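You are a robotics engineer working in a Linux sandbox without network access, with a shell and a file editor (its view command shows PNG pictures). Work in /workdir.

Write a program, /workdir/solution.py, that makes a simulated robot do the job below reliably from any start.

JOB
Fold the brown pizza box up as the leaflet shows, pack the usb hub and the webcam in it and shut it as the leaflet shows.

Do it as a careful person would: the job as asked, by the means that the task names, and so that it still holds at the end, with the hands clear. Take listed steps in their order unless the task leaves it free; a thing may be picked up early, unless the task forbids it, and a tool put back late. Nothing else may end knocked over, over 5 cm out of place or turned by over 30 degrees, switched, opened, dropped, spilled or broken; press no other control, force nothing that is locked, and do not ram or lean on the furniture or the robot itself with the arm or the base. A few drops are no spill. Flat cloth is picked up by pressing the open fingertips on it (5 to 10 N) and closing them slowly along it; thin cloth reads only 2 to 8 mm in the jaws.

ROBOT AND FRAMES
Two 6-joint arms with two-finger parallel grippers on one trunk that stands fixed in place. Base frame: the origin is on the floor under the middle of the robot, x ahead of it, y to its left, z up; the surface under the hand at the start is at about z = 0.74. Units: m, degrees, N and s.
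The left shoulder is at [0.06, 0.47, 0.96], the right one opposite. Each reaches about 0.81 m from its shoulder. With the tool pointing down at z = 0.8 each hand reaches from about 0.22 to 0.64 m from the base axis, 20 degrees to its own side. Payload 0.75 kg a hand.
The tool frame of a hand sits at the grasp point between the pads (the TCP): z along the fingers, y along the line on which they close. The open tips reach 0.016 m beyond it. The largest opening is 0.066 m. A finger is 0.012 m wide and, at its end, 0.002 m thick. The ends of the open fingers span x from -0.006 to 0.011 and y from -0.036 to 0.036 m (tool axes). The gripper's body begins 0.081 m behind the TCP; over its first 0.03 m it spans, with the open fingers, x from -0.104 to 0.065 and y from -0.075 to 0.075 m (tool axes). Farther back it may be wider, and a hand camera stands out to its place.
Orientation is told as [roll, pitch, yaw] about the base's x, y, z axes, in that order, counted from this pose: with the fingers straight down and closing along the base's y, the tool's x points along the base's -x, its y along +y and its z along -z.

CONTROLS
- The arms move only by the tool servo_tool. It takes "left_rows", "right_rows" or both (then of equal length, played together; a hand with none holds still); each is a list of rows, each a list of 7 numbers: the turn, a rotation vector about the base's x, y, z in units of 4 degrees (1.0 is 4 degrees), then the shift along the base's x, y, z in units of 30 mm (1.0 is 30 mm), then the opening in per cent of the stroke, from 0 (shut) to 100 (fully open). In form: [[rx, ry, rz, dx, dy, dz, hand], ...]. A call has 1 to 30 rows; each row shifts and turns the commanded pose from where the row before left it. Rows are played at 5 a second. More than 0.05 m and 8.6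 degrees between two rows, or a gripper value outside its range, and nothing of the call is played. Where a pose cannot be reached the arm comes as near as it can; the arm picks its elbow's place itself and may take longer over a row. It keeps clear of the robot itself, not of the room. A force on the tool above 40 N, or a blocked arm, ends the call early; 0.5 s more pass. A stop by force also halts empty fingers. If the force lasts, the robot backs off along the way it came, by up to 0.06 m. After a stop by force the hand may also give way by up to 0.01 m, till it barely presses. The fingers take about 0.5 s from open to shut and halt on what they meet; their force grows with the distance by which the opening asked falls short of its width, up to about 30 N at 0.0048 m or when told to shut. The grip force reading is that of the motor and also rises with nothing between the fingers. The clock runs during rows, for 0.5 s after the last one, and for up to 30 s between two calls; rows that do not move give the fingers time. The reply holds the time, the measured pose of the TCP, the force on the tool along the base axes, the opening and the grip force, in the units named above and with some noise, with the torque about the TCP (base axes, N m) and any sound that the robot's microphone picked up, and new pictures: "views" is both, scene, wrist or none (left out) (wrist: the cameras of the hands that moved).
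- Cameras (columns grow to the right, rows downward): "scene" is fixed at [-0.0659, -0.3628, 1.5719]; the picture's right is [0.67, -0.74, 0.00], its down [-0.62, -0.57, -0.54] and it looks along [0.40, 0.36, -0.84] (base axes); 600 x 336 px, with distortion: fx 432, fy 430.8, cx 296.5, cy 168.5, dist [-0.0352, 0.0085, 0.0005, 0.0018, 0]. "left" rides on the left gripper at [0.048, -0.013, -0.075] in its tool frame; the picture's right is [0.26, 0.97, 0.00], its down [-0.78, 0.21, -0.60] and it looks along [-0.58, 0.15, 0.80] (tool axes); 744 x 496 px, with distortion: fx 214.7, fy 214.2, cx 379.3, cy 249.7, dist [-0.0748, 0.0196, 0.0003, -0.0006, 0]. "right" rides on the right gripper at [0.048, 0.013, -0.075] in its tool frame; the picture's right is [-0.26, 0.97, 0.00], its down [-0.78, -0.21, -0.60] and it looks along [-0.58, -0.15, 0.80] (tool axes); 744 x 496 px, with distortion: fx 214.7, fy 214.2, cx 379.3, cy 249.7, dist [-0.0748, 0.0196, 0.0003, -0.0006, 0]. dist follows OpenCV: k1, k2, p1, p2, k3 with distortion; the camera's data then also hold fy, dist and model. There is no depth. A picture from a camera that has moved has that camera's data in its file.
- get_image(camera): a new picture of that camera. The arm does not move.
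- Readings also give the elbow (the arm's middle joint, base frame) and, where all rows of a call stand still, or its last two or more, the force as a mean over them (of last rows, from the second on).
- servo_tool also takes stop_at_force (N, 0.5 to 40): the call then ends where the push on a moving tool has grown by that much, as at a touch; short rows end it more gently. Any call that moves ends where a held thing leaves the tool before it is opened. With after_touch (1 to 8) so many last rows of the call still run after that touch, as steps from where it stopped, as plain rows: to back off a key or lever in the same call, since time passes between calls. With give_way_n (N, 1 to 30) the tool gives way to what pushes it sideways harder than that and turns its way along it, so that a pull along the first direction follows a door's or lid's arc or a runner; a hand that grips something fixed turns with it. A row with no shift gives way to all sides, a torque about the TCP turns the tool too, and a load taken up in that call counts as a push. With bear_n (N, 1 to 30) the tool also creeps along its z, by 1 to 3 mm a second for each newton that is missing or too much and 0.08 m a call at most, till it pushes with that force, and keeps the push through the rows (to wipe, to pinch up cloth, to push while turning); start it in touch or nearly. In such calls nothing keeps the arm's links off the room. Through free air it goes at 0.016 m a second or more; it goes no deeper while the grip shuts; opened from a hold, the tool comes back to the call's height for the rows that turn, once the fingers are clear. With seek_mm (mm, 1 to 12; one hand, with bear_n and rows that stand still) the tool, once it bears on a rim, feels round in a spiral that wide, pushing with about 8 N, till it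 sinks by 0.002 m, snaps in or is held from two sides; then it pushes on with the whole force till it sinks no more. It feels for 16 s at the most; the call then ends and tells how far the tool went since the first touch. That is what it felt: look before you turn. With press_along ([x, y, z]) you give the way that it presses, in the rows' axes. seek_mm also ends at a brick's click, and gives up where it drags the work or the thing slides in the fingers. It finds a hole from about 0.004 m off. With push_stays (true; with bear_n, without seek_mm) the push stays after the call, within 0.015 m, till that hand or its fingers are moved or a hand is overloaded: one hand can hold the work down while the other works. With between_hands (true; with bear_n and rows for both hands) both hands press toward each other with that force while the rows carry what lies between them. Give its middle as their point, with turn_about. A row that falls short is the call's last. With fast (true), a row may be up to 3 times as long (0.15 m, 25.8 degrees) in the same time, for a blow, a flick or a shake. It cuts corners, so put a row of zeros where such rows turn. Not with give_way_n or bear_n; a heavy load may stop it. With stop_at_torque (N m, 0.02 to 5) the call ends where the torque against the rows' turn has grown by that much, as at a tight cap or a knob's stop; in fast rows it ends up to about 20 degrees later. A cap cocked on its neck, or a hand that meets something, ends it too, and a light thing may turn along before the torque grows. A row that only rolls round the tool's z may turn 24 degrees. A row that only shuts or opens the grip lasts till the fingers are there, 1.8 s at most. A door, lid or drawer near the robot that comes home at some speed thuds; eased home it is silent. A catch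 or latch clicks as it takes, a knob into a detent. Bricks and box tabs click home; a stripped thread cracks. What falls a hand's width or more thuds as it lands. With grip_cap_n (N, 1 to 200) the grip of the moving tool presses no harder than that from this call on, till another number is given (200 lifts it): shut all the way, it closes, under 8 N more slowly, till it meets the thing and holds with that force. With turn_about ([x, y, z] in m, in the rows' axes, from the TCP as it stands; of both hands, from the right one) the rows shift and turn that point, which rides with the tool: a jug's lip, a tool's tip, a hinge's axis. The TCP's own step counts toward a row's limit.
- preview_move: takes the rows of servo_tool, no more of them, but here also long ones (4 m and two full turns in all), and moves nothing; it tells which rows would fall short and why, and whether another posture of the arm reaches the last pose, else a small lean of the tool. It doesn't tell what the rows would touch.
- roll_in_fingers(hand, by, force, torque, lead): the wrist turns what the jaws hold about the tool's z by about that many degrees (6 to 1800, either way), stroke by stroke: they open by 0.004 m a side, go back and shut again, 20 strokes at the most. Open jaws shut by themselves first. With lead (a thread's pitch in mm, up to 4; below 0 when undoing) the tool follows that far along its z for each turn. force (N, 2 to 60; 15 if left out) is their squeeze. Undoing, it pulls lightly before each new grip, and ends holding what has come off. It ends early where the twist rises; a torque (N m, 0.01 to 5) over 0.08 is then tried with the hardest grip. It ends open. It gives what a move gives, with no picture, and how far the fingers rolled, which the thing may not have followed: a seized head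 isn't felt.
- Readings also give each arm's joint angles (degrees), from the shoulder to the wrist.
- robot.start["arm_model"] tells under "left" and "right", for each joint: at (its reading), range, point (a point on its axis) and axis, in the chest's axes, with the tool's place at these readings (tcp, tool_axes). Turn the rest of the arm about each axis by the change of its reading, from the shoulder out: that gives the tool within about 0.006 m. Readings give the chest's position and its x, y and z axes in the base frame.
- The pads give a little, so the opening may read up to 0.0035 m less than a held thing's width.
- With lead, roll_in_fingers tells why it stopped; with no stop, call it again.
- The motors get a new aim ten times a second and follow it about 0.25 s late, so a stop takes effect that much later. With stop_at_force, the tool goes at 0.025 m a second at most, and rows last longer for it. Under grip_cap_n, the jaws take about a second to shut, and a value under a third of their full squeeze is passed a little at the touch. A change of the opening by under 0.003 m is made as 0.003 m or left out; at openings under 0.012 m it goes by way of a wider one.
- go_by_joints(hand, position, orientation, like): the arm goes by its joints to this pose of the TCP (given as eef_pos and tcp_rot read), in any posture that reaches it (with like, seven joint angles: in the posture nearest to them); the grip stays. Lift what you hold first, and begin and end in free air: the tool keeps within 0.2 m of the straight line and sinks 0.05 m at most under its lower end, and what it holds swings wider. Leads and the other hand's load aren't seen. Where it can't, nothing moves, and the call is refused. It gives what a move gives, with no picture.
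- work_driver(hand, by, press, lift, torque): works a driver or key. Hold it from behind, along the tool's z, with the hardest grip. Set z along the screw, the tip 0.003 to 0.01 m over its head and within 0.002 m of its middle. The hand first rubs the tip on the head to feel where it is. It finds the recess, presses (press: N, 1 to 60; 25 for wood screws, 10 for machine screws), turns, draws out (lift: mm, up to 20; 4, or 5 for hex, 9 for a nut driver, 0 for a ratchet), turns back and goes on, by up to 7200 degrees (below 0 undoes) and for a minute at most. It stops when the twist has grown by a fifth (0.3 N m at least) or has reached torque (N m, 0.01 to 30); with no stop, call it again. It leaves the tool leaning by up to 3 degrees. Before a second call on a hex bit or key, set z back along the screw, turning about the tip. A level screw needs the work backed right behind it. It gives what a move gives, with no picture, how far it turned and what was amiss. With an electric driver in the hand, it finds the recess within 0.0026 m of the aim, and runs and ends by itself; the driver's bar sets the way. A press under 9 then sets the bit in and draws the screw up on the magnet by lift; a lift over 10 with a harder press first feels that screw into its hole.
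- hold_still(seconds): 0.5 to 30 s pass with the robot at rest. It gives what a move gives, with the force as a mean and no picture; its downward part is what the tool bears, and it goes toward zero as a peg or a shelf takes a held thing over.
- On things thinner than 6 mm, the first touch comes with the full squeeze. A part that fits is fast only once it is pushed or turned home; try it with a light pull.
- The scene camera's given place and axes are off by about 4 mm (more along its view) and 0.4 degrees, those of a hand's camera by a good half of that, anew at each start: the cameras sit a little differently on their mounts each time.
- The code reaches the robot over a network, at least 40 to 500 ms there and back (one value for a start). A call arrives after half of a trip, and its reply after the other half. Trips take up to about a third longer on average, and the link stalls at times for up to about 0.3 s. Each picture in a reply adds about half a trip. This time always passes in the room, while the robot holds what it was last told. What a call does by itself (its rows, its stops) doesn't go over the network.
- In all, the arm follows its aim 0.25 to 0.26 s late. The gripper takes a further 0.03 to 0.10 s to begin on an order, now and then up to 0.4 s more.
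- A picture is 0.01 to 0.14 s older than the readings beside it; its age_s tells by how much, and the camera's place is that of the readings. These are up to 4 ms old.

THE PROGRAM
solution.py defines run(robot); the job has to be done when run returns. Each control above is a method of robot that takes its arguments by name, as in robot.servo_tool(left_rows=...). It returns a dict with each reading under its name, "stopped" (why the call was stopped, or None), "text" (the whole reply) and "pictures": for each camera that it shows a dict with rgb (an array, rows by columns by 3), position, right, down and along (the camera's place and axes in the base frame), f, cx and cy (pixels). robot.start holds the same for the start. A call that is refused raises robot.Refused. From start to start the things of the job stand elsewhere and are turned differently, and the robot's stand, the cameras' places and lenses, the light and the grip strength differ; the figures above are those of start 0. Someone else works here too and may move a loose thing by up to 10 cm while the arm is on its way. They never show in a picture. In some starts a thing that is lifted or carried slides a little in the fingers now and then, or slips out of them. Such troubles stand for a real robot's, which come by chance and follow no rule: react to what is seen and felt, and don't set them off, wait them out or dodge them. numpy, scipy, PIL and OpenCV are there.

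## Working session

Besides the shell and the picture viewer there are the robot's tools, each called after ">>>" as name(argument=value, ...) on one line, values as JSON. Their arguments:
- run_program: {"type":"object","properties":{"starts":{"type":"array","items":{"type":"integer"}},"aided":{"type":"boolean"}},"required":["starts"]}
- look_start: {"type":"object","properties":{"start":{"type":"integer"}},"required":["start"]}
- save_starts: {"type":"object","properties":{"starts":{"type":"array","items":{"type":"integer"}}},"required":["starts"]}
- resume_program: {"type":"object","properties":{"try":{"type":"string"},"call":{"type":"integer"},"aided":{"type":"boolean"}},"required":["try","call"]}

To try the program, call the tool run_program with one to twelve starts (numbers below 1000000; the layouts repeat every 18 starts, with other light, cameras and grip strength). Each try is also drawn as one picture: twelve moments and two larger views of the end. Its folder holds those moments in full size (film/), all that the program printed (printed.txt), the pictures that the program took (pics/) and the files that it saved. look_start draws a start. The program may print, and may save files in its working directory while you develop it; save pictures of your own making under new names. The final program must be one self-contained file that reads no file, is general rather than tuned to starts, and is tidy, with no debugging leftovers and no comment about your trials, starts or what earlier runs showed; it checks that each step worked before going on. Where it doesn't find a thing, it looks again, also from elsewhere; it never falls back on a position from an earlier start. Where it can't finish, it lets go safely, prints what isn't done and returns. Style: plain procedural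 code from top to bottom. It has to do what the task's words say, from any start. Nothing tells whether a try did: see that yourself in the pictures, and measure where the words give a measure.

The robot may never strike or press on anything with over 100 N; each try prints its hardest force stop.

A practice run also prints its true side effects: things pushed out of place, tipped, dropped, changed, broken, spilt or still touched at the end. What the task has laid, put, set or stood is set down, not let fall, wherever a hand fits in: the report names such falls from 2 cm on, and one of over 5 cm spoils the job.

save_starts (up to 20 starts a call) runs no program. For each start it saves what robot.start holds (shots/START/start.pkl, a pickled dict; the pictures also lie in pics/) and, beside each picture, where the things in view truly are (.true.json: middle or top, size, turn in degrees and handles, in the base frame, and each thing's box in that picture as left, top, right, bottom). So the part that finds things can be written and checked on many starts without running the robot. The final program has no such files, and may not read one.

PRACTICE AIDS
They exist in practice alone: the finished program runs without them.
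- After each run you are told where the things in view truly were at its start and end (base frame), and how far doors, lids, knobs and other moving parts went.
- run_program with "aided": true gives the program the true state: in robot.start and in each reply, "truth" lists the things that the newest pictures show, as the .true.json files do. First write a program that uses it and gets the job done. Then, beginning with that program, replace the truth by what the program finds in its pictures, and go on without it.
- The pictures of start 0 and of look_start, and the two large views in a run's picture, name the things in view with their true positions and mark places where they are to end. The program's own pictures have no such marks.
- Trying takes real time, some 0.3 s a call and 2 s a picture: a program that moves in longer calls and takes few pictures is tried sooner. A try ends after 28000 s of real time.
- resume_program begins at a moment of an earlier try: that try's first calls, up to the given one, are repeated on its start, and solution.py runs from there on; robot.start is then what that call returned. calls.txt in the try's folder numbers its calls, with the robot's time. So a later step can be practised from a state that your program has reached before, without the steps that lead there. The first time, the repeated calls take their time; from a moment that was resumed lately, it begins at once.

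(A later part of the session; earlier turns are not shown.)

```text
truly, parts that move: brown pizza box left side turns from 90 (shut) to 0 (open) degrees: -0 at the start, -0 to 147.8 on the way, 89.6 at the end; brown pizza box front wall turns from 90 (shut) to 0 (open) degrees: -0 at the start, -0.2 to 90.5 on the way, 89.4 at the end; brown pizza box left front ear turns from 90 (shut) to 0 (open) degrees: -0 at the start, -32.6 to 163 on the way, 89.7 at the end; brown pizza box wall top turns from 90 (shut) to 0 (open) degrees: -0 at the start, -0.2 to 97.8 on the way, 88.2 at the end; brown pizza box back wall turns from 90 (shut) to 0 (open) degrees: -0 at the start, -0.7 to 90.6 on the way, 87.6 at the end; brown pizza box inner wall turns from 90 (shut) to 0 (open) degrees: -0 at the start, -0 to 110.2 on the way, 91 at the end; brown pizza box right side turns from 90 (shut) to 0 (open) degrees: -0 at the start, -0 to 155.7 on the way, 90.1 at the end; brown pizza box left back ear turns from 90 (shut) to 0 (open) degrees: 0 at the start, -32.5 to 167.3 on the way, 90.4 at the end
The box is folded, packed and shut.

start 1003: the program ran to its end; ended at 776 s after 243 calls; force stops 0; side effects: none; picture: runs/095_start1003/film.png
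truly, at the start (base frame, m): brown pizza box middle [0.385, 0.1, 0.741], turned -16.0 degrees; usb hub middle [0.546, -0.163, 0.748], turned 32.0 degrees; brown pizza box inside top [0.385, 0.102, 0.743], turned -16.0 degrees; webcam middle [0.409, -0.135, 0.749], turned -159.0 degrees; brown pizza box left side middle [0.282, 0.129, 0.741], turned to -0.0 degrees (shut 90.0, open 0.0); brown pizza box front wall middle [0.356, -0.003, 0.741], turned to -0.0 degrees (shut 90.0, open 0.0); brown pizza box left front ear middle [0.253, 0.025, 0.741], turned to -0.0 degrees (shut 90.0, open 0.0); brown pizza box left back ear middle [0.31, 0.232, 0.741], turned to 0.0 degrees (shut 90.0, open 0.0); brown pizza box back wall middle [0.414, 0.203, 0.741], turned to -0.0 degrees (shut 90.0, open 0.0); brown pizza box wall top middle [0.348, -0.031, 0.741], turned to -0.0 degrees (shut 90.0, open 0.0); brown pizza box right side middle [0.488, 0.071, 0.741], turned to -0.0 degrees (shut 90.0, open 0.0); brown pizza box inner wall middle [0.341, -0.058, 0.741], turned to -0.0 degrees (shut 90.0, open 0.0); brown pizza box right front ear middle [0.459, -0.032, 0.741], turned to -0.0 degrees (shut 90.0, open 0.0); brown pizza box right back ear middle [0.516, 0.174, 0.741], turned to 0.0 degrees (shut 90.0, open 0.0); peg holder middle [0.25, -0.725, 0.751], turned -90.0 degrees; brown pizza box lid middle [0.441, 0.302, 0.741], turned to 0.0 degrees (shut 90.0, open 0.0)
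truly, at the end (base frame, m): brown pizza box inside top [0.355, 0.048, 0.743], turned 0.0 degrees; memory module middle [0.338, -0.348, 0.769], turned -90.0 degrees; wireless card middle [0.275, -0.37, 0.77], turned -90.0 degrees; memory module middle [0.338, -0.392, 0.769], turned -90.0 degrees; hard disk middle [0.455, -0.348, 0.789], turned -90.0 degrees; slotted holder middle [0.387, -0.37, 0.754], turned -90.0 degrees; hard disk middle [0.455, -0.392, 0.789], turned -90.0 degrees; brown pizza box wall top middle [0.354, -0.033, 0.793], turned to 81.6 degrees (shut 90.0, open 0.0); brown pizza box left front ear middle [0.302, -0.032, 0.767], turned to 89.6 degrees (shut 90.0, open 0.0); brown pizza box front wall middle [0.354, -0.036, 0.767], turned to 89.5 degrees (shut 90.0, open 0.0); brown pizza box inner wall middle [0.354, -0.029, 0.768], turned to 97.5 degrees (shut 90.0, open 0.0); brown pizza box lid flap middle [0.354, -0.024, 0.771], turned to 87.1 degrees (shut 90.0, open 0.0); heat sink middle [0.267, -0.49, 0.753], turned -90.0 degrees; brown pizza box lid middle [0.355, 0.053, 0.792], turned to 92.6 degrees (shut 90.0, open 0.0); brown pizza box left lid wing middle [0.278, 0.05, 0.773], turned to 90.8 degrees (shut 90.0, open 0.0); brown pizza box left side middle [0.273, 0.047, 0.767], turned to 89.7 degrees (shut 90.0, open 0.0)
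truly, parts that move: brown pizza box left side turns from 90 (shut) to 0 (open) degrees: -0 at the start, -0 to 153.4 on the way, 89.7 at the end; brown pizza box front wall turns from 90 (shut) to 0 (open) degrees: -0 at the start, -0.2 to 90.6 on the way, 89.5 at the end; brown pizza box left front ear turns from 90 (shut) to 0 (open) degrees: -0 at the start, -54.2 to 159.5 on the way, 89.6 at the end; brown pizza box left back ear turns from 90 (shut) to 0 (open) degrees: 0 at the start, -54.1 to 160.6 on the way, 89.8 at the end; brown pizza box back wall turns from 90 (shut) to 0 (open) degrees: -0 at the start, -0.1 to 90.6 on the way, 87.5 at the end; brown pizza box wall top turns from 90 (shut) to 0 (open) degrees: -0 at the start, -0.1 to 98 on the way, 81.6 at the end; brown pizza box right side turns from 90 (shut) to 0 (open) degrees: -0 at the start, -0 to 152.1 on the way, 89.7 at the end; brown pizza box inner wall turns from 90 (shut) to 0 (open) degrees: -0 at the start, -0 to 109.2 on the way, 97.5 at the end
The box is folded, packed and shut.

start 2026: the program ran to its end; ended at 775 s after 251 calls; force stops 0; side effects: none; picture: runs/095_start2026/film.png
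truly, at the start (base frame, m): brown pizza box middle [0.277, 0.1, 0.741], turned 5.0 degrees; usb hub middle [0.457, -0.242, 0.748], turned -176.0 degrees; brown pizza box inside top [0.277, 0.102, 0.743], turned 5.0 degrees; webcam middle [0.341, -0.176, 0.749], turned 90.0 degrees; brown pizza box inner wall middle [0.291, -0.064, 0.741], turned to -0.0 degrees (shut 90.0, open 0.0); brown pizza box wall top middle [0.288, -0.036, 0.741], turned to -0.0 degrees (shut 90.0, open 0.0); brown pizza box front wall middle [0.286, -0.007, 0.741], turned to -0.0 degrees (shut 90.0, open 0.0); hard disk middle [0.405, -0.348, 0.789], turned -90.0 degrees; brown pizza box back wall middle [0.268, 0.207, 0.741], turned to -0.0 degrees (shut 90.0, open 0.0); brown pizza box left side middle [0.17, 0.091, 0.741], turned to -0.0 degrees (shut 90.0, open 0.0); brown pizza box right front ear middle [0.393, 0.002, 0.741], turned to -0.0 degrees (shut 90.0, open 0.0); memory module middle [0.288, -0.348, 0.769], turned -90.0 degrees; brown pizza box right side middle [0.384, 0.109, 0.741], turned to -0.0 degrees (shut 90.0, open 0.0); brown pizza box left back ear middle [0.161, 0.198, 0.741], turned to 0.0 degrees (shut 90.0, open 0.0); brown pizza box left front ear middle [0.179, -0.016, 0.741], turned to -0.0 degrees (shut 90.0, open 0.0); brown pizza box right back ear middle [0.375, 0.215, 0.741], turned to 0.0 degrees (shut 90.0, open 0.0)
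truly, at the end (base frame, m): brown pizza box inside top [0.356, 0.049, 0.743], turned -2.0 degrees; hard disk middle [0.405, -0.348, 0.789], turned -90.0 degrees; memory module middle [0.288, -0.348, 0.769], turned -90.0 degrees; hard disk middle [0.405, -0.392, 0.789], turned -90.0 degrees; memory module middle [0.288, -0.392, 0.769], turned -90.0 degrees; wireless card middle [0.225, -0.37, 0.77], turned -90.0 degrees; slotted holder middle [0.337, -0.37, 0.754], turned -90.0 degrees; brown pizza box wall top middle [0.354, -0.031, 0.793], turned to 80.9 degrees (shut 90.0, open 0.0); brown pizza box front wall middle [0.354, -0.034, 0.767], turned to 89.5 degrees (shut 90.0, open 0.0); brown pizza box inner wall middle [0.354, -0.027, 0.768], turned to 98.2 degrees (shut 90.0, open 0.0); brown pizza box lid flap middle [0.354, -0.023, 0.773], turned to 87.8 degrees (shut 90.0, open 0.0); heat sink middle [0.217, -0.49, 0.753], turned -90.0 degrees; brown pizza box lid middle [0.356, 0.055, 0.793], turned to 91.9 degrees (shut 90.0, open 0.0); brown pizza box left lid wing middle [0.279, 0.053, 0.774], turned to 90.5 degrees (shut 90.0, open 0.0); brown pizza box left side middle [0.274, 0.05, 0.767], turned to 89.7 degrees (shut 90.0, open 0.0); brown pizza box right side middle [0.438, 0.045, 0.767], turned to 89.7 degrees (shut 90.0, open 0.0)
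truly, parts that move: brown pizza box inner wall turns from 90 (shut) to 0 (open) degrees: -0 at the start, -0 to 111.3 on the way, 98.2 at the end; brown pizza box wall top turns from 90 (shut) to 0 (open) degrees: -0 at the start, -0.2 to 98.1 on the way, 80.9 at the end; brown pizza box front wall turns from 90 (shut) to 0 (open) degrees: -0 at the start, -0.2 to 90.5 on the way, 89.5 at the end; brown pizza box back wall turns from 90 (shut) to 0 (open) degrees: -0 at the start, -0.5 to 90.6 on the way, 87.5 at the end; brown pizza box left side turns from 90 (shut) to 0 (open) degrees: -0 at the start, -0 to 151.9 on the way, 89.7 at the end; brown pizza box right front ear turns from 90 (shut) to 0 (open) degrees: -0 at the start, -56.7 to 158.7 on the way, 89.6 at the end; brown pizza box right side turns from 90 (shut) to 0 (open) degrees: -0 at the start, -0 to 154.1 on the way, 89.7 at the end; brown pizza box left back ear turns from 90 (shut) to 0 (open) degrees: 0 at the start, -48.9 to 167.7 on the way, 90.2 at the end
The box is folded, packed and shut.

start 31337: the program ran to its end; ended at 852 s after 252 calls; force stops 0; side effects: none; picture: runs/095_start31337/film.png
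truly, at the start (base frame, m): brown pizza box middle [0.442, 0.238, 0.741], turned 12.0 degrees; usb hub middle [0.47, -0.063, 0.748], turned -67.0 degrees; brown pizza box inside top [0.442, 0.24, 0.743], turned 12.0 degrees; webcam middle [0.289, -0.14, 0.749], turned 91.0 degrees; memory module middle [0.388, -0.248, 0.769], turned -90.0 degrees; brown pizza box back wall middle [0.419, 0.343, 0.741], turned to -0.0 degrees (shut 90.0, open 0.0); brown pizza box left back ear middle [0.315, 0.32, 0.741], turned to 0.0 degrees (shut 90.0, open 0.0); wireless card middle [0.325, -0.27, 0.77], turned -90.0 degrees; brown pizza box lid middle [0.397, 0.443, 0.741], turned to 0.0 degrees (shut 90.0, open 0.0); brown pizza box left lid wing middle [0.302, 0.425, 0.741], turned to 0.0 degrees (shut 90.0, open 0.0); hard disk middle [0.505, -0.248, 0.789], turned -90.0 degrees; brown pizza box left side middle [0.337, 0.215, 0.741], turned to -0.0 degrees (shut 90.0, open 0.0); memory module middle [0.388, -0.292, 0.769], turned -90.0 degrees; brown pizza box left front ear middle [0.361, 0.11, 0.741], turned to -0.0 degrees (shut 90.0, open 0.0); brown pizza box right back ear middle [0.524, 0.365, 0.741], turned to 0.0 degrees (shut 90.0, open 0.0); slotted holder middle [0.437, -0.27, 0.754], turned -90.0 degrees
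truly, at the end (base frame, m): brown pizza box inside top [0.356, 0.046, 0.743], turned 0.0 degrees; wireless card middle [0.325, -0.27, 0.77], turned -90.0 degrees; memory module middle [0.388, -0.248, 0.769], turned -90.0 degrees; memory module middle [0.388, -0.292, 0.769], turned -90.0 degrees; slotted holder middle [0.437, -0.27, 0.754], turned -90.0 degrees; hard disk middle [0.505, -0.248, 0.789], turned -90.0 degrees; hard disk middle [0.505, -0.292, 0.789], turned -90.0 degrees; heat sink middle [0.317, -0.39, 0.753], turned -90.0 degrees; brown pizza box wall top middle [0.355, -0.034, 0.793], turned to 85.5 degrees (shut 90.0, open 0.0); brown pizza box front wall middle [0.355, -0.037, 0.767], turned to 89.5 degrees (shut 90.0, open 0.0); brown pizza box left front ear middle [0.303, -0.034, 0.767], turned to 89.6 degrees (shut 90.0, open 0.0); brown pizza box inner wall middle [0.355, -0.03, 0.768], turned to 93.6 degrees (shut 90.0, open 0.0); brown pizza box lid flap middle [0.355, -0.026, 0.769], turned to 86.6 degrees (shut 90.0, open 0.0); cooling fan middle [0.315, -0.462, 0.746], turned -90.0 degrees; brown pizza box lid middle [0.356, 0.052, 0.791], turned to 93.2 degrees (shut 90.0, open 0.0); server case middle [0.48, -0.47, 0.757], turned -90.0 degrees
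truly, parts that move: brown pizza box back wall turns from 90 (shut) to 0 (open) degrees: -0 at the start, -0.7 to 90.6 on the way, 87.7 at the end; brown pizza box left back ear turns from 90 (shut) to 0 (open) degrees: 0 at the start, -38.4 to 166.7 on the way, 90.6 at the end; brown pizza box lid turns from 90 (shut) to 0 (open) degrees: 0 at the start, -2.3 to 93.9 on the way, 93.2 at the end; brown pizza box left lid wing turns from 90 (shut) to 0 (open) degrees: 0 at the start, 0 to 153.7 on the way, 91.7 at the end; brown pizza box left side turns from 90 (shut) to 0 (open) degrees: -0 at the start, -0 to 149.2 on the way, 89.6 at the end; brown pizza box left front ear turns from 90 (shut) to 0 (open) degrees: -0 at the start, -38.5 to 161.7 on the way, 89.6 at the end; brown pizza box right back ear turns from 90 (shut) to 0 (open) degrees: 0 at the start, -54.1 to 160.7 on the way, 90.8 at the end; brown pizza box right side turns from 90 (shut) to 0 (open) degrees: -0 at the start, -0 to 153.4 on the way, 90.2 at the end
The box is folded, packed and shut.

start 47110: the program ran to its end; ended at 808 s after 247 calls; force stops 1, the hardest at 40 N; side effects: none; picture: runs/095_start47110/film.png
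truly, at the start (base frame, m): brown pizza box middle [0.371, 0.121, 0.741], turned -11.0 degrees; usb hub middle [0.552, -0.225, 0.748], turned 70.0 degrees; brown pizza box inside top [0.371, 0.123, 0.743], turned -11.0 degrees; webcam middle [0.439, -0.227, 0.749], turned 26.0 degrees; brown pizza box left side middle [0.266, 0.141, 0.741], turned to -0.0 degrees (shut 90.0, open 0.0); memory module middle [0.388, -0.348, 0.769], turned -90.0 degrees; wireless card middle [0.325, -0.37, 0.77], turned -90.0 degrees; brown pizza box front wall middle [0.35, 0.016, 0.741], turned to -0.0 degrees (shut 90.0, open 0.0); brown pizza box left front ear middle [0.245, 0.036, 0.741], turned to -0.0 degrees (shut 90.0, open 0.0); brown pizza box back wall middle [0.391, 0.226, 0.741], turned to -0.0 degrees (shut 90.0, open 0.0); brown pizza box left back ear middle [0.286, 0.246, 0.741], turned to 0.0 degrees (shut 90.0, open 0.0); hard disk middle [0.505, -0.348, 0.789], turned -90.0 degrees; memory module middle [0.388, -0.392, 0.769], turned -90.0 degrees; brown pizza box wall top middle [0.345, -0.013, 0.741], turned to -0.0 degrees (shut 90.0, open 0.0); brown pizza box right side middle [0.476, 0.101, 0.741], turned to -0.0 degrees (shut 90.0, open 0.0); brown pizza box inner wall middle [0.34, -0.041, 0.741], turned to -0.0 degrees (shut 90.0, open 0.0)
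truly, at the end (base frame, m): brown pizza box inside top [0.346, 0.058, 0.743], turned 0.0 degrees; wireless card middle [0.325, -0.37, 0.77], turned -90.0 degrees; memory module middle [0.388, -0.348, 0.769], turned -90.0 degrees; memory module middle [0.388, -0.392, 0.769], turned -90.0 degrees; brown pizza box wall top middle [0.347, -0.022, 0.793], turned to 82.6 degrees (shut 90.0, open 0.0); brown pizza box left front ear middle [0.295, -0.022, 0.767], turned to 89.6 degrees (shut 90.0, open 0.0); brown pizza box front wall middle [0.347, -0.025, 0.767], turned to 89.5 degrees (shut 90.0, open 0.0); slotted holder middle [0.437, -0.37, 0.754], turned -90.0 degrees; hard disk middle [0.505, -0.348, 0.789], turned -90.0 degrees; brown pizza box inner wall middle [0.347, -0.018, 0.768], turned to 96.6 degrees (shut 90.0, open 0.0); brown pizza box lid flap middle [0.347, -0.014, 0.767], turned to 85.7 degrees (shut 90.0, open 0.0); hard disk middle [0.505, -0.392, 0.789], turned -90.0 degrees; brown pizza box lid middle [0.346, 0.064, 0.79], turned to 94.0 degrees (shut 90.0, open 0.0); brown pizza box left side middle [0.265, 0.056, 0.767], turned to 89.9 degrees (shut 90.0, open 0.0); brown pizza box left lid wing middle [0.27, 0.061, 0.77], turned to 91.1 degrees (shut 90.0, open 0.0); brown pizza box right side middle [0.427, 0.057, 0.767], turned to 91.3 degrees (shut 90.0, open 0.0)
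truly, parts that move: brown pizza box left side turns from 90 (shut) to 0 (open) degrees: -0 at the start, -0 to 151.1 on the way, 89.9 at the end; brown pizza box front wall turns from 90 (shut) to 0 (open) degrees: -0 at the start, -0.3 to 90.6 on the way, 89.5 at the end; brown pizza box left front ear turns from 90 (shut) to 0 (open) degrees: -0 at the start, -45.7 to 163.1 on the way, 89.6 at the end; brown pizza box back wall turns from 90 (shut) to 0 (open) degrees: -0 at the start, -0.6 to 90.6 on the way, 87.6 at the end; brown pizza box left back ear turns from 90 (shut) to 0 (open) degrees: 0 at the start, -45.6 to 165.4 on the way, 89.7 at the end; brown pizza box wall top turns from 90 (shut) to 0 (open) degrees: -0 at the start, -0.1 to 98.5 on the way, 82.6 at the end; brown pizza box right side turns from 90 (shut) to 0 (open) degrees: -0 at the start, -0 to 157.7 on the way, 91.3 at the end; brown pizza box inner wall turns from 90 (shut) to 0 (open) degrees: -0 at the start, -0 to 110.1 on the way, 96.6 at the end
The box is folded, packed and shut.

start 500005: the program ran to its end; ended at 797 s after 258 calls; force stops 0; side effects: none; picture: runs/095_start500005/film.png
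truly, at the start (base frame, m): brown pizza box middle [0.391, 0.166, 0.741], turned -5.0 degrees; usb hub middle [0.425, -0.123, 0.748], turned -62.0 degrees; brown pizza box inside top [0.391, 0.168, 0.743], turned -5.0 degrees; webcam middle [0.338, -0.114, 0.749], turned -91.0 degrees; brown pizza box left side middle [0.284, 0.175, 0.741], turned to -0.0 degrees (shut 90.0, open 0.0); brown pizza box back wall middle [0.4, 0.273, 0.741], turned to -0.0 degrees (shut 90.0, open 0.0); brown pizza box left back ear middle [0.293, 0.282, 0.741], turned to 0.0 degrees (shut 90.0, open 0.0); brown pizza box front wall middle [0.381, 0.059, 0.741], turned to -0.0 degrees (shut 90.0, open 0.0); brown pizza box right side middle [0.497, 0.157, 0.741], turned to -0.0 degrees (shut 90.0, open 0.0); brown pizza box right back ear middle [0.507, 0.263, 0.741], turned to 0.0 degrees (shut 90.0, open 0.0); brown pizza box left front ear middle [0.275, 0.068, 0.741], turned to -0.0 degrees (shut 90.0, open 0.0); brown pizza box wall top middle [0.379, 0.03, 0.741], turned to -0.0 degrees (shut 90.0, open 0.0); brown pizza box lid middle [0.409, 0.374, 0.741], turned to 0.0 degrees (shut 90.0, open 0.0); brown pizza box inner wall middle [0.376, 0.002, 0.741], turned to -0.0 degrees (shut 90.0, open 0.0); brown pizza box right front ear middle [0.488, 0.05, 0.741], turned to -0.0 degrees (shut 90.0, open 0.0); brown pizza box left lid wing middle [0.313, 0.386, 0.741], turned to 0.0 degrees (shut 90.0, open 0.0)
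truly, at the end (base frame, m): brown pizza box inside top [0.357, 0.052, 0.743], turned 0.0 degrees; memory module middle [0.338, -0.298, 0.769], turned -90.0 degrees; wireless card middle [0.275, -0.32, 0.77], turned -90.0 degrees; memory module middle [0.338, -0.342, 0.769], turned -90.0 degrees; hard disk middle [0.455, -0.298, 0.789], turned -90.0 degrees; hard disk middle [0.455, -0.342, 0.789], turned -90.0 degrees; slotted holder middle [0.388, -0.32, 0.754], turned -90.0 degrees; brown pizza box wall top middle [0.357, -0.029, 0.793], turned to 81.3 degrees (shut 90.0, open 0.0); brown pizza box front wall middle [0.357, -0.032, 0.767], turned to 89.5 degrees (shut 90.0, open 0.0); brown pizza box left front ear middle [0.305, -0.028, 0.767], turned to 89.6 degrees (shut 90.0, open 0.0); brown pizza box inner wall middle [0.357, -0.025, 0.768], turned to 97.8 degrees (shut 90.0, open 0.0); brown pizza box lid flap middle [0.357, -0.02, 0.766], turned to 85.4 degrees (shut 90.0, open 0.0); heat sink middle [0.267, -0.44, 0.753], turned -90.0 degrees; brown pizza box lid middle [0.357, 0.057, 0.79], turned to 94.4 degrees (shut 90.0, open 0.0); cooling fan middle [0.265, -0.512, 0.746], turned -90.0 degrees; brown pizza box left side middle [0.276, 0.05, 0.767], turned to 89.8 degrees (shut 90.0, open 0.0)
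truly, parts that move: brown pizza box left side turns from 90 (shut) to 0 (open) degrees: -0 at the start, -0 to 152.7 on the way, 89.8 at the end; brown pizza box back wall turns from 90 (shut) to 0 (open) degrees: -0 at the start, -0.3 to 90.6 on the way, 87.7 at the end; brown pizza box left back ear turns from 90 (shut) to 0 (open) degrees: 0 at the start, -52 to 163.3 on the way, 90 at the end; brown pizza box front wall turns from 90 (shut) to 0 (open) degrees: -0 at the start, -0.2 to 90.5 on the way, 89.5 at the end; brown pizza box right side turns from 90 (shut) to 0 (open) degrees: -0 at the start, -0 to 149.4 on the way, 89.7 at the end; brown pizza box right back ear turns from 90 (shut) to 0 (open) degrees: 0 at the start, -39.6 to 163.3 on the way, 90 at the end; brown pizza box left front ear turns from 90 (shut) to 0 (open) degrees: -0 at the start, -52.1 to 163 on the way, 89.6 at the end; brown pizza box wall top turns from 90 (shut) to 0 (open) degrees: -0 at the start, -0 to 98.2 on the way, 81.3 at the end
The box is folded, packed and shut.

start 999983: the program ran to its end; ended at 871 s after 252 calls; force stops 0; side effects: none; picture: runs/095_start999983/film.png
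truly, at the start (base frame, m): brown pizza box middle [0.4, 0.076, 0.741], turned 19.0 degrees; usb hub middle [0.366, -0.26, 0.748], turned -6.0 degrees; brown pizza box inside top [0.4, 0.077, 0.743], turned 19.0 degrees; webcam middle [0.541, -0.183, 0.749], turned 93.0 degrees; brown pizza box left back ear middle [0.265, 0.143, 0.741], turned to 0.0 degrees (shut 90.0, open 0.0); brown pizza box back wall middle [0.366, 0.177, 0.741], turned to -0.0 degrees (shut 90.0, open 0.0); brown pizza box left side middle [0.299, 0.042, 0.741], turned to -0.0 degrees (shut 90.0, open 0.0); brown pizza box left lid wing middle [0.241, 0.246, 0.741], turned to 0.0 degrees (shut 90.0, open 0.0); brown pizza box lid middle [0.333, 0.274, 0.741], turned to 0.0 degrees (shut 90.0, open 0.0); brown pizza box right back ear middle [0.468, 0.211, 0.741], turned to 0.0 degrees (shut 90.0, open 0.0); brown pizza box left front ear middle [0.333, -0.06, 0.741], turned to -0.0 degrees (shut 90.0, open 0.0); brown pizza box right side middle [0.502, 0.11, 0.741], turned to -0.0 degrees (shut 90.0, open 0.0); brown pizza box front wall middle [0.435, -0.026, 0.741], turned to -0.0 degrees (shut 90.0, open 0.0); brown pizza box inner wall middle [0.453, -0.08, 0.741], turned to -0.0 degrees (shut 90.0, open 0.0); brown pizza box right lid wing middle [0.424, 0.308, 0.741], turned to 0.0 degrees (shut 90.0, open 0.0); brown pizza box wall top middle [0.444, -0.053, 0.741], turned to -0.0 degrees (shut 90.0, open 0.0)
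truly, at the end (base frame, m): brown pizza box inside top [0.348, 0.055, 0.743], turned 0.0 degrees; wireless card middle [0.325, -0.37, 0.77], turned -90.0 degrees; memory module middle [0.388, -0.348, 0.769], turned -90.0 degrees; memory module middle [0.388, -0.392, 0.769], turned -90.0 degrees; brown pizza box wall top middle [0.348, -0.025, 0.793], turned to 82.1 degrees (shut 90.0, open 0.0); brown pizza box left front ear middle [0.296, -0.025, 0.767], turned to 89.6 degrees (shut 90.0, open 0.0); brown pizza box front wall middle [0.348, -0.028, 0.767], turned to 89.5 degrees (shut 90.0, open 0.0); slotted holder middle [0.437, -0.37, 0.754], turned -90.0 degrees; hard disk middle [0.505, -0.348, 0.789], turned -90.0 degrees; brown pizza box inner wall middle [0.348, -0.021, 0.768], turned to 97.1 degrees (shut 90.0, open 0.0); brown pizza box lid flap middle [0.348, -0.017, 0.765], turned to 85.3 degrees (shut 90.0, open 0.0); hard disk middle [0.505, -0.392, 0.789], turned -90.0 degrees; heat sink middle [0.317, -0.49, 0.753], turned -90.0 degrees; brown pizza box lid middle [0.348, 0.06, 0.789], turned to 94.5 degrees (shut 90.0, open 0.0); brown pizza box left side middle [0.267, 0.054, 0.767], turned to 89.7 degrees (shut 90.0, open 0.0); brown pizza box left lid wing middle [0.272, 0.058, 0.769], turned to 91.5 degrees (shut 90.0, open 0.0)
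truly, parts that move: brown pizza box left back ear turns from 90 (shut) to 0 (open) degrees: 0 at the start, -47.8 to 165.8 on the way, 90.2 at the end; brown pizza box back wall turns from 90 (shut) to 0 (open) degrees: -0 at the start, -0.3 to 90.6 on the way, 87.9 at the end; brown pizza box left side turns from 90 (shut) to 0 (open) degrees: -0 at the start, -0 to 151.6 on the way, 89.7 at the end; brown pizza box left lid wing turns from 90 (shut) to 0 (open) degrees: 0 at the start, 0 to 153.5 on the way, 91.5 at the end; brown pizza box lid turns from 90 (shut) to 0 (open) degrees: 0 at the start, -0.5 to 94.5 on the way, 94.5 at the end; brown pizza box right back ear turns from 90 (shut) to 0 (open) degrees: 0 at the start, -49 to 162.6 on the way, 90.1 at the end; brown pizza box left front ear turns from 90 (shut) to 0 (open) degrees: -0 at the start, -47.9 to 162.8 on the way, 89.6 at the end; brown pizza box right side turns from 90 (shut) to 0 (open) degrees: -0 at the start, -0 to 151.9 on the way, 89.7 at the end
The box is folded, packed and shut.
```

```bash
cd /workdir/runs; cat > /tmp/sheet2.py <<'E'
import sys,glob,os
from PIL import Image, ImageDraw
runs=sorted(glob.glob('/workdir/runs/%s_start*'%sys.argv[1]))
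W,H=280,200
sheet=Image.new('RGB',(W*6,H*((len(runs)+2)//3)))
for i,r in enumerate(runs):
    f=sorted(glob.glob(r+'/pics/*_right.png'))[-6]
    im=Image.open(f).convert('RGB').crop((190,50,600,343)).resize((W,H),Image.LANCZOS)
    ImageDraw.Draw(im).text((3,3),r.split('start')[-1]+' '+os.path.basename(f),fill=(255,0,0))
    sheet.paste(im,((i%3*2)*W,i//3*H))
    f=sorted(glob.glob(r+'/film/*.png'))[-1]
    im=Image.open(f).convert('RGB'); w,h=im.size
    sheet.paste(im.crop((int(w*.25),int(h*.2),int(w*.8),int(h*.2+w*.55*H/W))).resize((W,H),Image.LANCZOS),((i%3*2+1)*W,i//3*H))
sheet.save('/workdir/my/sheet_%s.png'%sys.argv[1])
E
python3 /tmp/sheet2.py 095; awk '{ $1="";$2="";$3=""; print }' 09[45]_start*/calls.txt | sort | uniq -c | sort -rn | head -12; cat 09[45]_start*/printed.txt | sort | uniq -c; cmp ../solution.py 095_start47110/solution.py && echo same
```

```text
   5091    servo_tool
    655    get_image
    168    hold_still
     24 The box is folded, packed and shut.
same
```

View /workdir/my/sheet_095.png

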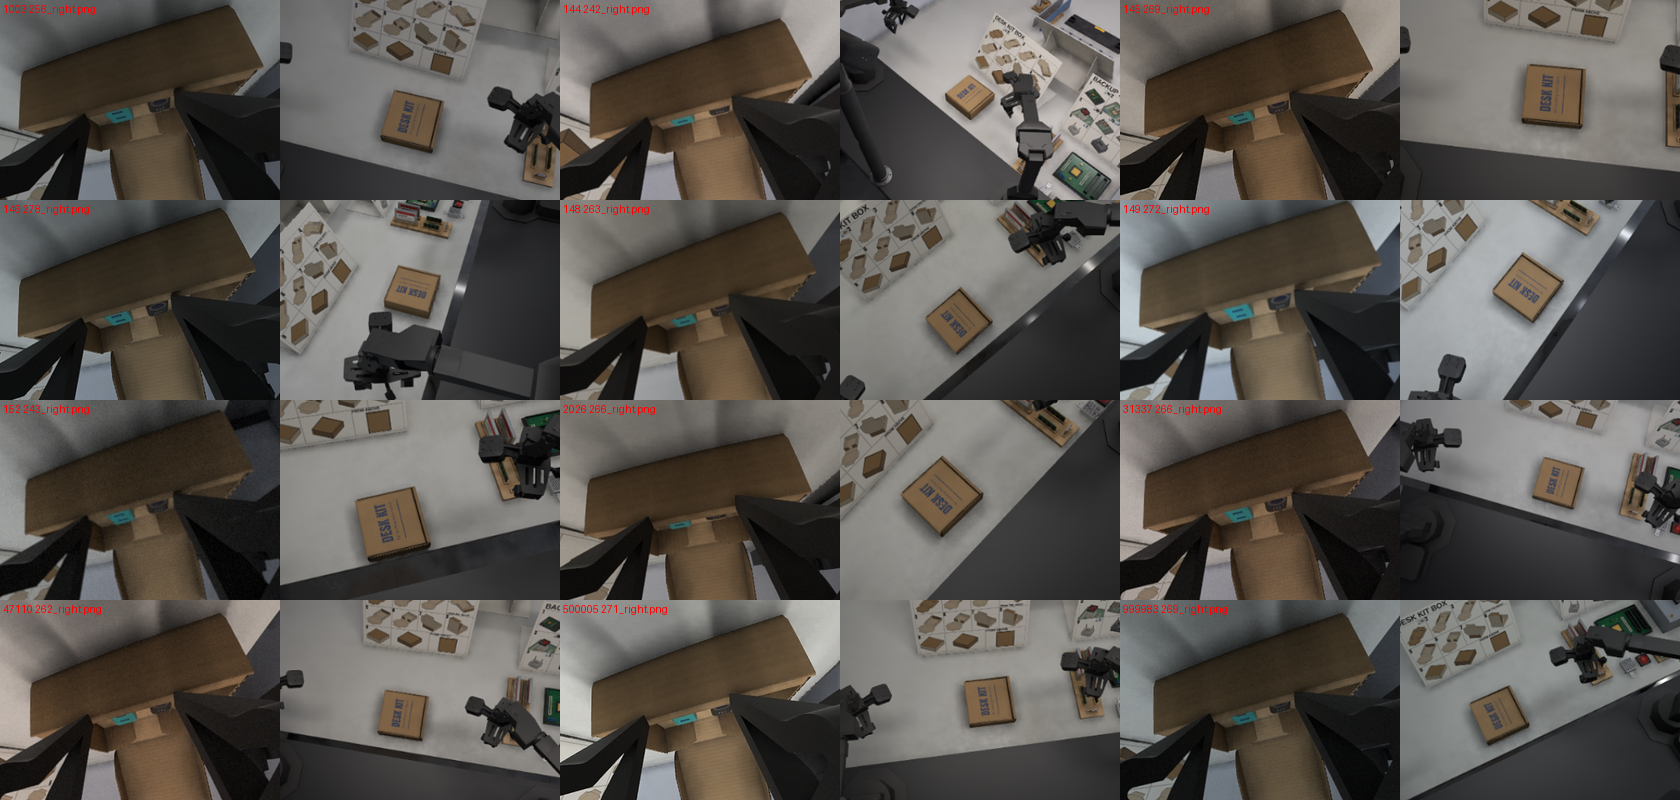

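```bash
cd /workdir/runs/095_start47110; python3 - <<'E'
rows=[l.split() for l in open('calls.txt')]
t=[float(r[1]) for r in rows]
print(' '.join('%s:%s%.1f'%(r[0],r[3][0] if r[3][0]!='s' else '',b-a) for r,a,b in zip(rows,[0]+t,t)))
E
ls film; cat /workdir/probe.py
```

```text
1:4.0 2:1.7 3:g0.9 4:g0.8 5:1.7 6:1.7 7:4.9 8:2.7 9:3.5 10:1.6 11:3.6 12:2.8 13:3.0 14:2.7 15:2.6 16:2.3 17:2.7 18:2.6 19:1.6 20:1.2 21:6.3 22:1.7 23:1.9 24:1.2 25:6.1 26:2.6 27:3.5 28:6.6 29:4.6 30:1.5 31:1.6 32:1.5 33:1.5 34:1.2 35:h10.7 36:3.6 37:4.9 38:1.2 39:2.8 40:3.5 41:2.5 42:2.5 43:1.7 44:1.8 45:1.9 46:2.0 47:1.6 48:6.6 49:3.1 50:3.6 51:6.5 52:4.8 53:1.5 54:1.5 55:1.6 56:1.1 57:h10.7 58:3.6 59:3.9 60:4.5 61:4.3 62:2.8 63:2.9 64:2.5 65:1.6 66:1.8 67:5.3 68:4.0 69:1.3 70:4.0 71:4.0 72:3.6 73:5.2 74:3.9 75:1.3 76:4.1 77:3.9 78:4.0 79:1.6 80:3.8 81:1.8 82:2.0 83:1.6 84:6.3 85:2.6 86:3.6 87:2.6 88:1.7 89:6.1 90:3.8 91:4.9 92:1.4 93:6.8 94:2.0 95:1.7 96:2.0 97:1.9 98:1.8 99:1.7 100:2.9 101:2.7 102:g0.2 103:4.3 104:2.5 105:4.3 106:3.9 107:5.1 108:3.9 109:2.6 110:6.5 111:4.6 112:5.0 113:3.9 114:2.6 115:6.4 116:4.4 117:g0.2 118:4.3 119:2.3 120:2.3 121:2.1 122:3.2 123:4.6 124:2.4 125:4.3 126:1.8 127:1.9 128:1.2 129:1.6 130:1.5 131:2.8 132:1.5 133:1.6 134:2.4 135:3.7 136:1.9 137:g0.4 138:g0.3 139:10.9 140:2.5 141:2.8 142:1.8 143:2.0 144:1.7 145:6.1 146:2.6 147:3.6 148:2.8 149:1.8 150:3.8 151:3.4 152:3.0 153:g0.3 154:g0.3 155:9.4 156:1.6 157:3.3 158:4.0 159:3.9 160:4.4 161:g0.4 162:g0.3 163:10.3 164:3.1 165:4.1 166:4.3 167:2.0 168:2.6 169:1.9 170:2.5 171:2.8 172:4.4 173:1.6 174:1.7 175:2.8 176:4.7 177:3.0 178:2.1 179:2.8 180:2.6 181:4.0 182:1.6 183:1.5 184:2.6 185:3.2 186:2.8 187:3.9 188:g0.3 189:g0.3 190:6.7 191:5.9 192:h5.8 193:3.9 194:g0.3 195:g0.3 196:14.3 197:g0.3 198:1.5 199:2.0 200:6.6 201:h15.7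 202:4.2 203:1.9 204:g0.3 205:g0.4 206:13.5 207:2.8 208:g0.3 209:1.9 210:2.3 211:6.7 212:h15.7 213:4.2 214:1.9 215:g0.4 216:g0.3 217:12.4 218:g0.4 219:1.7 220:2.5 221:5.4 222:h1.3 223:4.2 224:1.5 225:g0.4 226:g0.3 227:12.5 228:1.7 229:g0.3 230:g0.4 231:5.2 232:4.5 233:2.0 234:3.7 235:3.4 236:1.2 237:3.2 238:5.2 239:2.2 240:3.7 241:4.2 242:3.3 243:h10.7 244:g0.3 245:g0.3 246:g0.3 247:12.4
00_0s.png
01_33s.png
02_72s.png
03_117s.png
04_172s.png
05_245s.png
06_350s.png
07_470s.png
08_600s.png
09_690s.png
10_742s.png
11_808s.png
def run(robot):
    s = robot.start
    print({k: s[k] for k in s if k.startswith('right_') and 'joint' not in k and 'elbow' not in k}, s.get('stopped'))
    seen = {}
    for cam in ('scene', 'right', 'left'):
        t = robot.get_image(camera=cam)['truth']
        for thing in (t['things'] if isinstance(t, dict) else t):
            if thing['name'].startswith('brown'):
                seen[thing['name'][16:]] = thing.get('now', (thing['centre'] if 'centre' in thing else None, thing.get('yaw')))
    print(seen)
```

```bash
cd /workdir; cat > solution.py <<'E'
def run(robot):
    s = robot.start
    print(s.get('stopped'), {k: s[k] for k in s if 'eef' in k or 'contact' in k or 'width' in k})
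E
```

```text
(no output)
```

>>> resume_program(try="095_start47110", call=128)

```text
start 47110: the program ran to its end; ended at 403 s after 0 calls; force stops 1, the hardest at 40 N; side effects: kit roll is still touched; picture: runs/096_start47110/film.png
truly, at the start (base frame, m): brown pizza box middle [0.371, 0.121, 0.741], turned -11.0 degrees; usb hub middle [0.552, -0.225, 0.748], turned 70.0 degrees; brown pizza box inside top [0.371, 0.123, 0.743], turned -11.0 degrees; webcam middle [0.439, -0.227, 0.749], turned 26.0 degrees; brown pizza box left side middle [0.266, 0.141, 0.741], turned to -0.0 degrees (shut 90.0, open 0.0); memory module middle [0.388, -0.348, 0.769], turned -90.0 degrees; wireless card middle [0.325, -0.37, 0.77], turned -90.0 degrees; brown pizza box front wall middle [0.35, 0.016, 0.741], turned to -0.0 degrees (shut 90.0, open 0.0); brown pizza box left front ear middle [0.245, 0.036, 0.741], turned to -0.0 degrees (shut 90.0, open 0.0); brown pizza box back wall middle [0.391, 0.226, 0.741], turned to -0.0 degrees (shut 90.0, open 0.0); brown pizza box left back ear middle [0.286, 0.246, 0.741], turned to 0.0 degrees (shut 90.0, open 0.0); hard disk middle [0.505, -0.348, 0.789], turned -90.0 degrees; memory module middle [0.388, -0.392, 0.769], turned -90.0 degrees; brown pizza box wall top middle [0.345, -0.013, 0.741], turned to -0.0 degrees (shut 90.0, open 0.0); brown pizza box right side middle [0.476, 0.101, 0.741], turned to -0.0 degrees (shut 90.0, open 0.0); brown pizza box inner wall middle [0.34, -0.041, 0.741], turned to -0.0 degrees (shut 90.0, open 0.0)
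truly, at the end (base frame, m): brown pizza box middle [0.345, 0.05, 0.741], turned 0.0 degrees; usb hub middle [0.552, -0.225, 0.748], turned 70.0 degrees; brown pizza box inside top [0.345, 0.052, 0.743], turned 0.0 degrees; webcam middle [0.439, -0.227, 0.749], turned 26.0 degrees; brown pizza box lid flap middle [0.343, 0.357, 0.742], turned to 0.1 degrees (shut 90.0, open 0.0); brown pizza box wall top middle [0.346, -0.028, 0.793], turned to 81.8 degrees (shut 90.0, open 0.0); brown pizza box inner wall middle [0.346, -0.024, 0.768], turned to 97.3 degrees (shut 90.0, open 0.0); brown pizza box front wall middle [0.346, -0.032, 0.767], turned to 89.7 degrees (shut 90.0, open 0.0); brown pizza box left front ear middle [0.293, -0.028, 0.767], turned to 90.0 degrees (shut 90.0, open 0.0); brown pizza box right front ear middle [0.397, -0.028, 0.766], turned to 89.6 degrees (shut 90.0, open 0.0); brown pizza box lid middle [0.343, 0.259, 0.741], turned to 0.0 degrees (shut 90.0, open 0.0); brown pizza box left side middle [0.264, 0.049, 0.767], turned to 90.1 degrees (shut 90.0, open 0.0); brown pizza box right side middle [0.426, 0.051, 0.767], turned to 91.4 degrees (shut 90.0, open 0.0); brown pizza box right lid wing middle [0.44, 0.263, 0.742], turned to 0.2 degrees (shut 90.0, open 0.0); brown pizza box left lid wing middle [0.247, 0.262, 0.742], turned to 0.1 degrees (shut 90.0, open 0.0); brown pizza box left back ear middle [0.291, 0.126, 0.767], turned to 93.8 degrees (shut 90.0, open 0.0)
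truly, parts that move: brown pizza box left side turns from 90 (shut) to 0 (open) degrees: -0 at the start, -0 to 151.1 on the way, 90.1 at the end; brown pizza box front wall turns from 90 (shut) to 0 (open) degrees: -0 at the start, -0.3 to 90.6 on the way, 89.7 at the end; brown pizza box left front ear turns from 90 (shut) to 0 (open) degrees: -0 at the start, -45.7 to 163.1 on the way, 90 at the end; brown pizza box back wall turns from 90 (shut) to 0 (open) degrees: -0 at the start, -0.3 to 0.3 on the way, 0 at the end; brown pizza box left back ear turns from 90 (shut) to 0 (open) degrees: 0 at the start, -45.6 to 165.4 on the way, 93.8 at the end; brown pizza box wall top turns from 90 (shut) to 0 (open) degrees: -0 at the start, -0.1 to 98.5 on the way, 81.8 at the end; brown pizza box right side turns from 90 (shut) to 0 (open) degrees: -0 at the start, -0 to 157.7 on the way, 91.4 at the end; brown pizza box inner wall turns from 90 (shut) to 0 (open) degrees: -0 at the start, -0 to 110.1 on the way, 97.3 at the end
stopped in row 2 (left hand): the force on the tool passed its limit at 40 N (the readings are from after the stop); the commanded pose is now the measured one {'left_eef_pos': [0.3449, 0.358, 0.7575], 'left_contact_force': [-0.1, -0.9, 4.6], 'left_gripper_width': 0.0547, 'right_eef_pos': [0.3411, -0.0291, 0.8081], 'right_contact_force': [0.8, 0.4, 0.6], 'right_gripper_width': 0.0595}
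```

```bash
cd /workdir; cp final_v2.py solution.py; cmp solution.py runs/095_start47110/solution.py && echo restored
```

```text
restored
```

```bash
cd /workdir; head -30 solution.py; grep -nE "truth|DBG|pickle|open\(|print\(|TODO|run [0-9]|start [0-9]|\.json|\.pkl" solution.py; python3 - <<'E'
import ast,re,collections
src=open('/workdir/solution.py').read(); t=ast.parse(src)
used=collections.Counter(n.id for n in ast.walk(t) if isinstance(n,ast.Name) and isinstance(n.ctx,ast.Load))
defs=[n.name for n in t.body if isinstance(n,(ast.FunctionDef,ast.ClassDef))]+[x.id for n in t.body if isinstance(n,ast.Assign) for g in n.targets for x in ast.walk(g) if isinstance(x,ast.Name)]+[a.asname or a.name for n in t.body if isinstance(n,(ast.Import,ast.ImportFrom)) for a in n.names]
print('unused:',[d for d in defs if not used[d]])
E
cmp solution.py runs/094_start135/solution.py && cmp solution.py runs/095_start999983/solution.py && echo "same file as in the 24 tries"
```

```text
"""Folds a pizza box as its leaflet shows, packs a usb hub and a webcam in it, and shuts it.

The box's frame has its origin in the middle of the floor, X away from the robot and Y toward the lid.
Places on the box are in mm; folds are in degrees, 0 when flat. A crease springs back, so each is bent well beyond its goal.
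"""
import itertools
import math
import re
from types import SimpleNamespace

import cv2
import numpy as np
from scipy.optimize import minimize
from scipy.spatial.transform import Rotation

TABLE = 0.74
CARD = 0.003
PLATFORM = (0.177, 0.835)  # x and z of the upper edge of the platform that the robot stands on
UP = np.array([0.0, 0.0, 1.0])


class Trouble(Exception):
    """A step could not be done."""


# ---------------------------------------------------------------- geometry


def rotvec(R):
    return Rotation.from_matrix(R).as_rotvec()
898:def footprint(name, spot, margin=0.0):
929:    points = footprint(name, spot, -0.005)
942:    sides = footprint('webcam', spot, 0.013).reshape(5, 11, 2)[[0, -1], 2:-2].reshape(-1, 2)
1090:    points, via = footprint(name, spot, 0.012), turning_spot(SPOTS['side+'])
1109:    cv2.fillConvexPoly(bare, cv2.convexHull(cells(footprint(name, world.items[name], 0.016))[:, ::-1].copy()), 1)
1112:    choices = [(min(room[tuple(cells(footprint(name, s)).T)].min(), 0.035) + 0.05 * s[1], k) for k, s in enumerate(spots)
1130:    x, y = in_box_frame(footprint(name, spot)).T
1879:            print('Stopped, because %s. Not done: %s.' % (reason, '; '.join(name for name, _, _ in STEPS[index:])))
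1882:    print('The box is folded, packed and shut.')
unused: ['run']
same file as in the 24 tries
```

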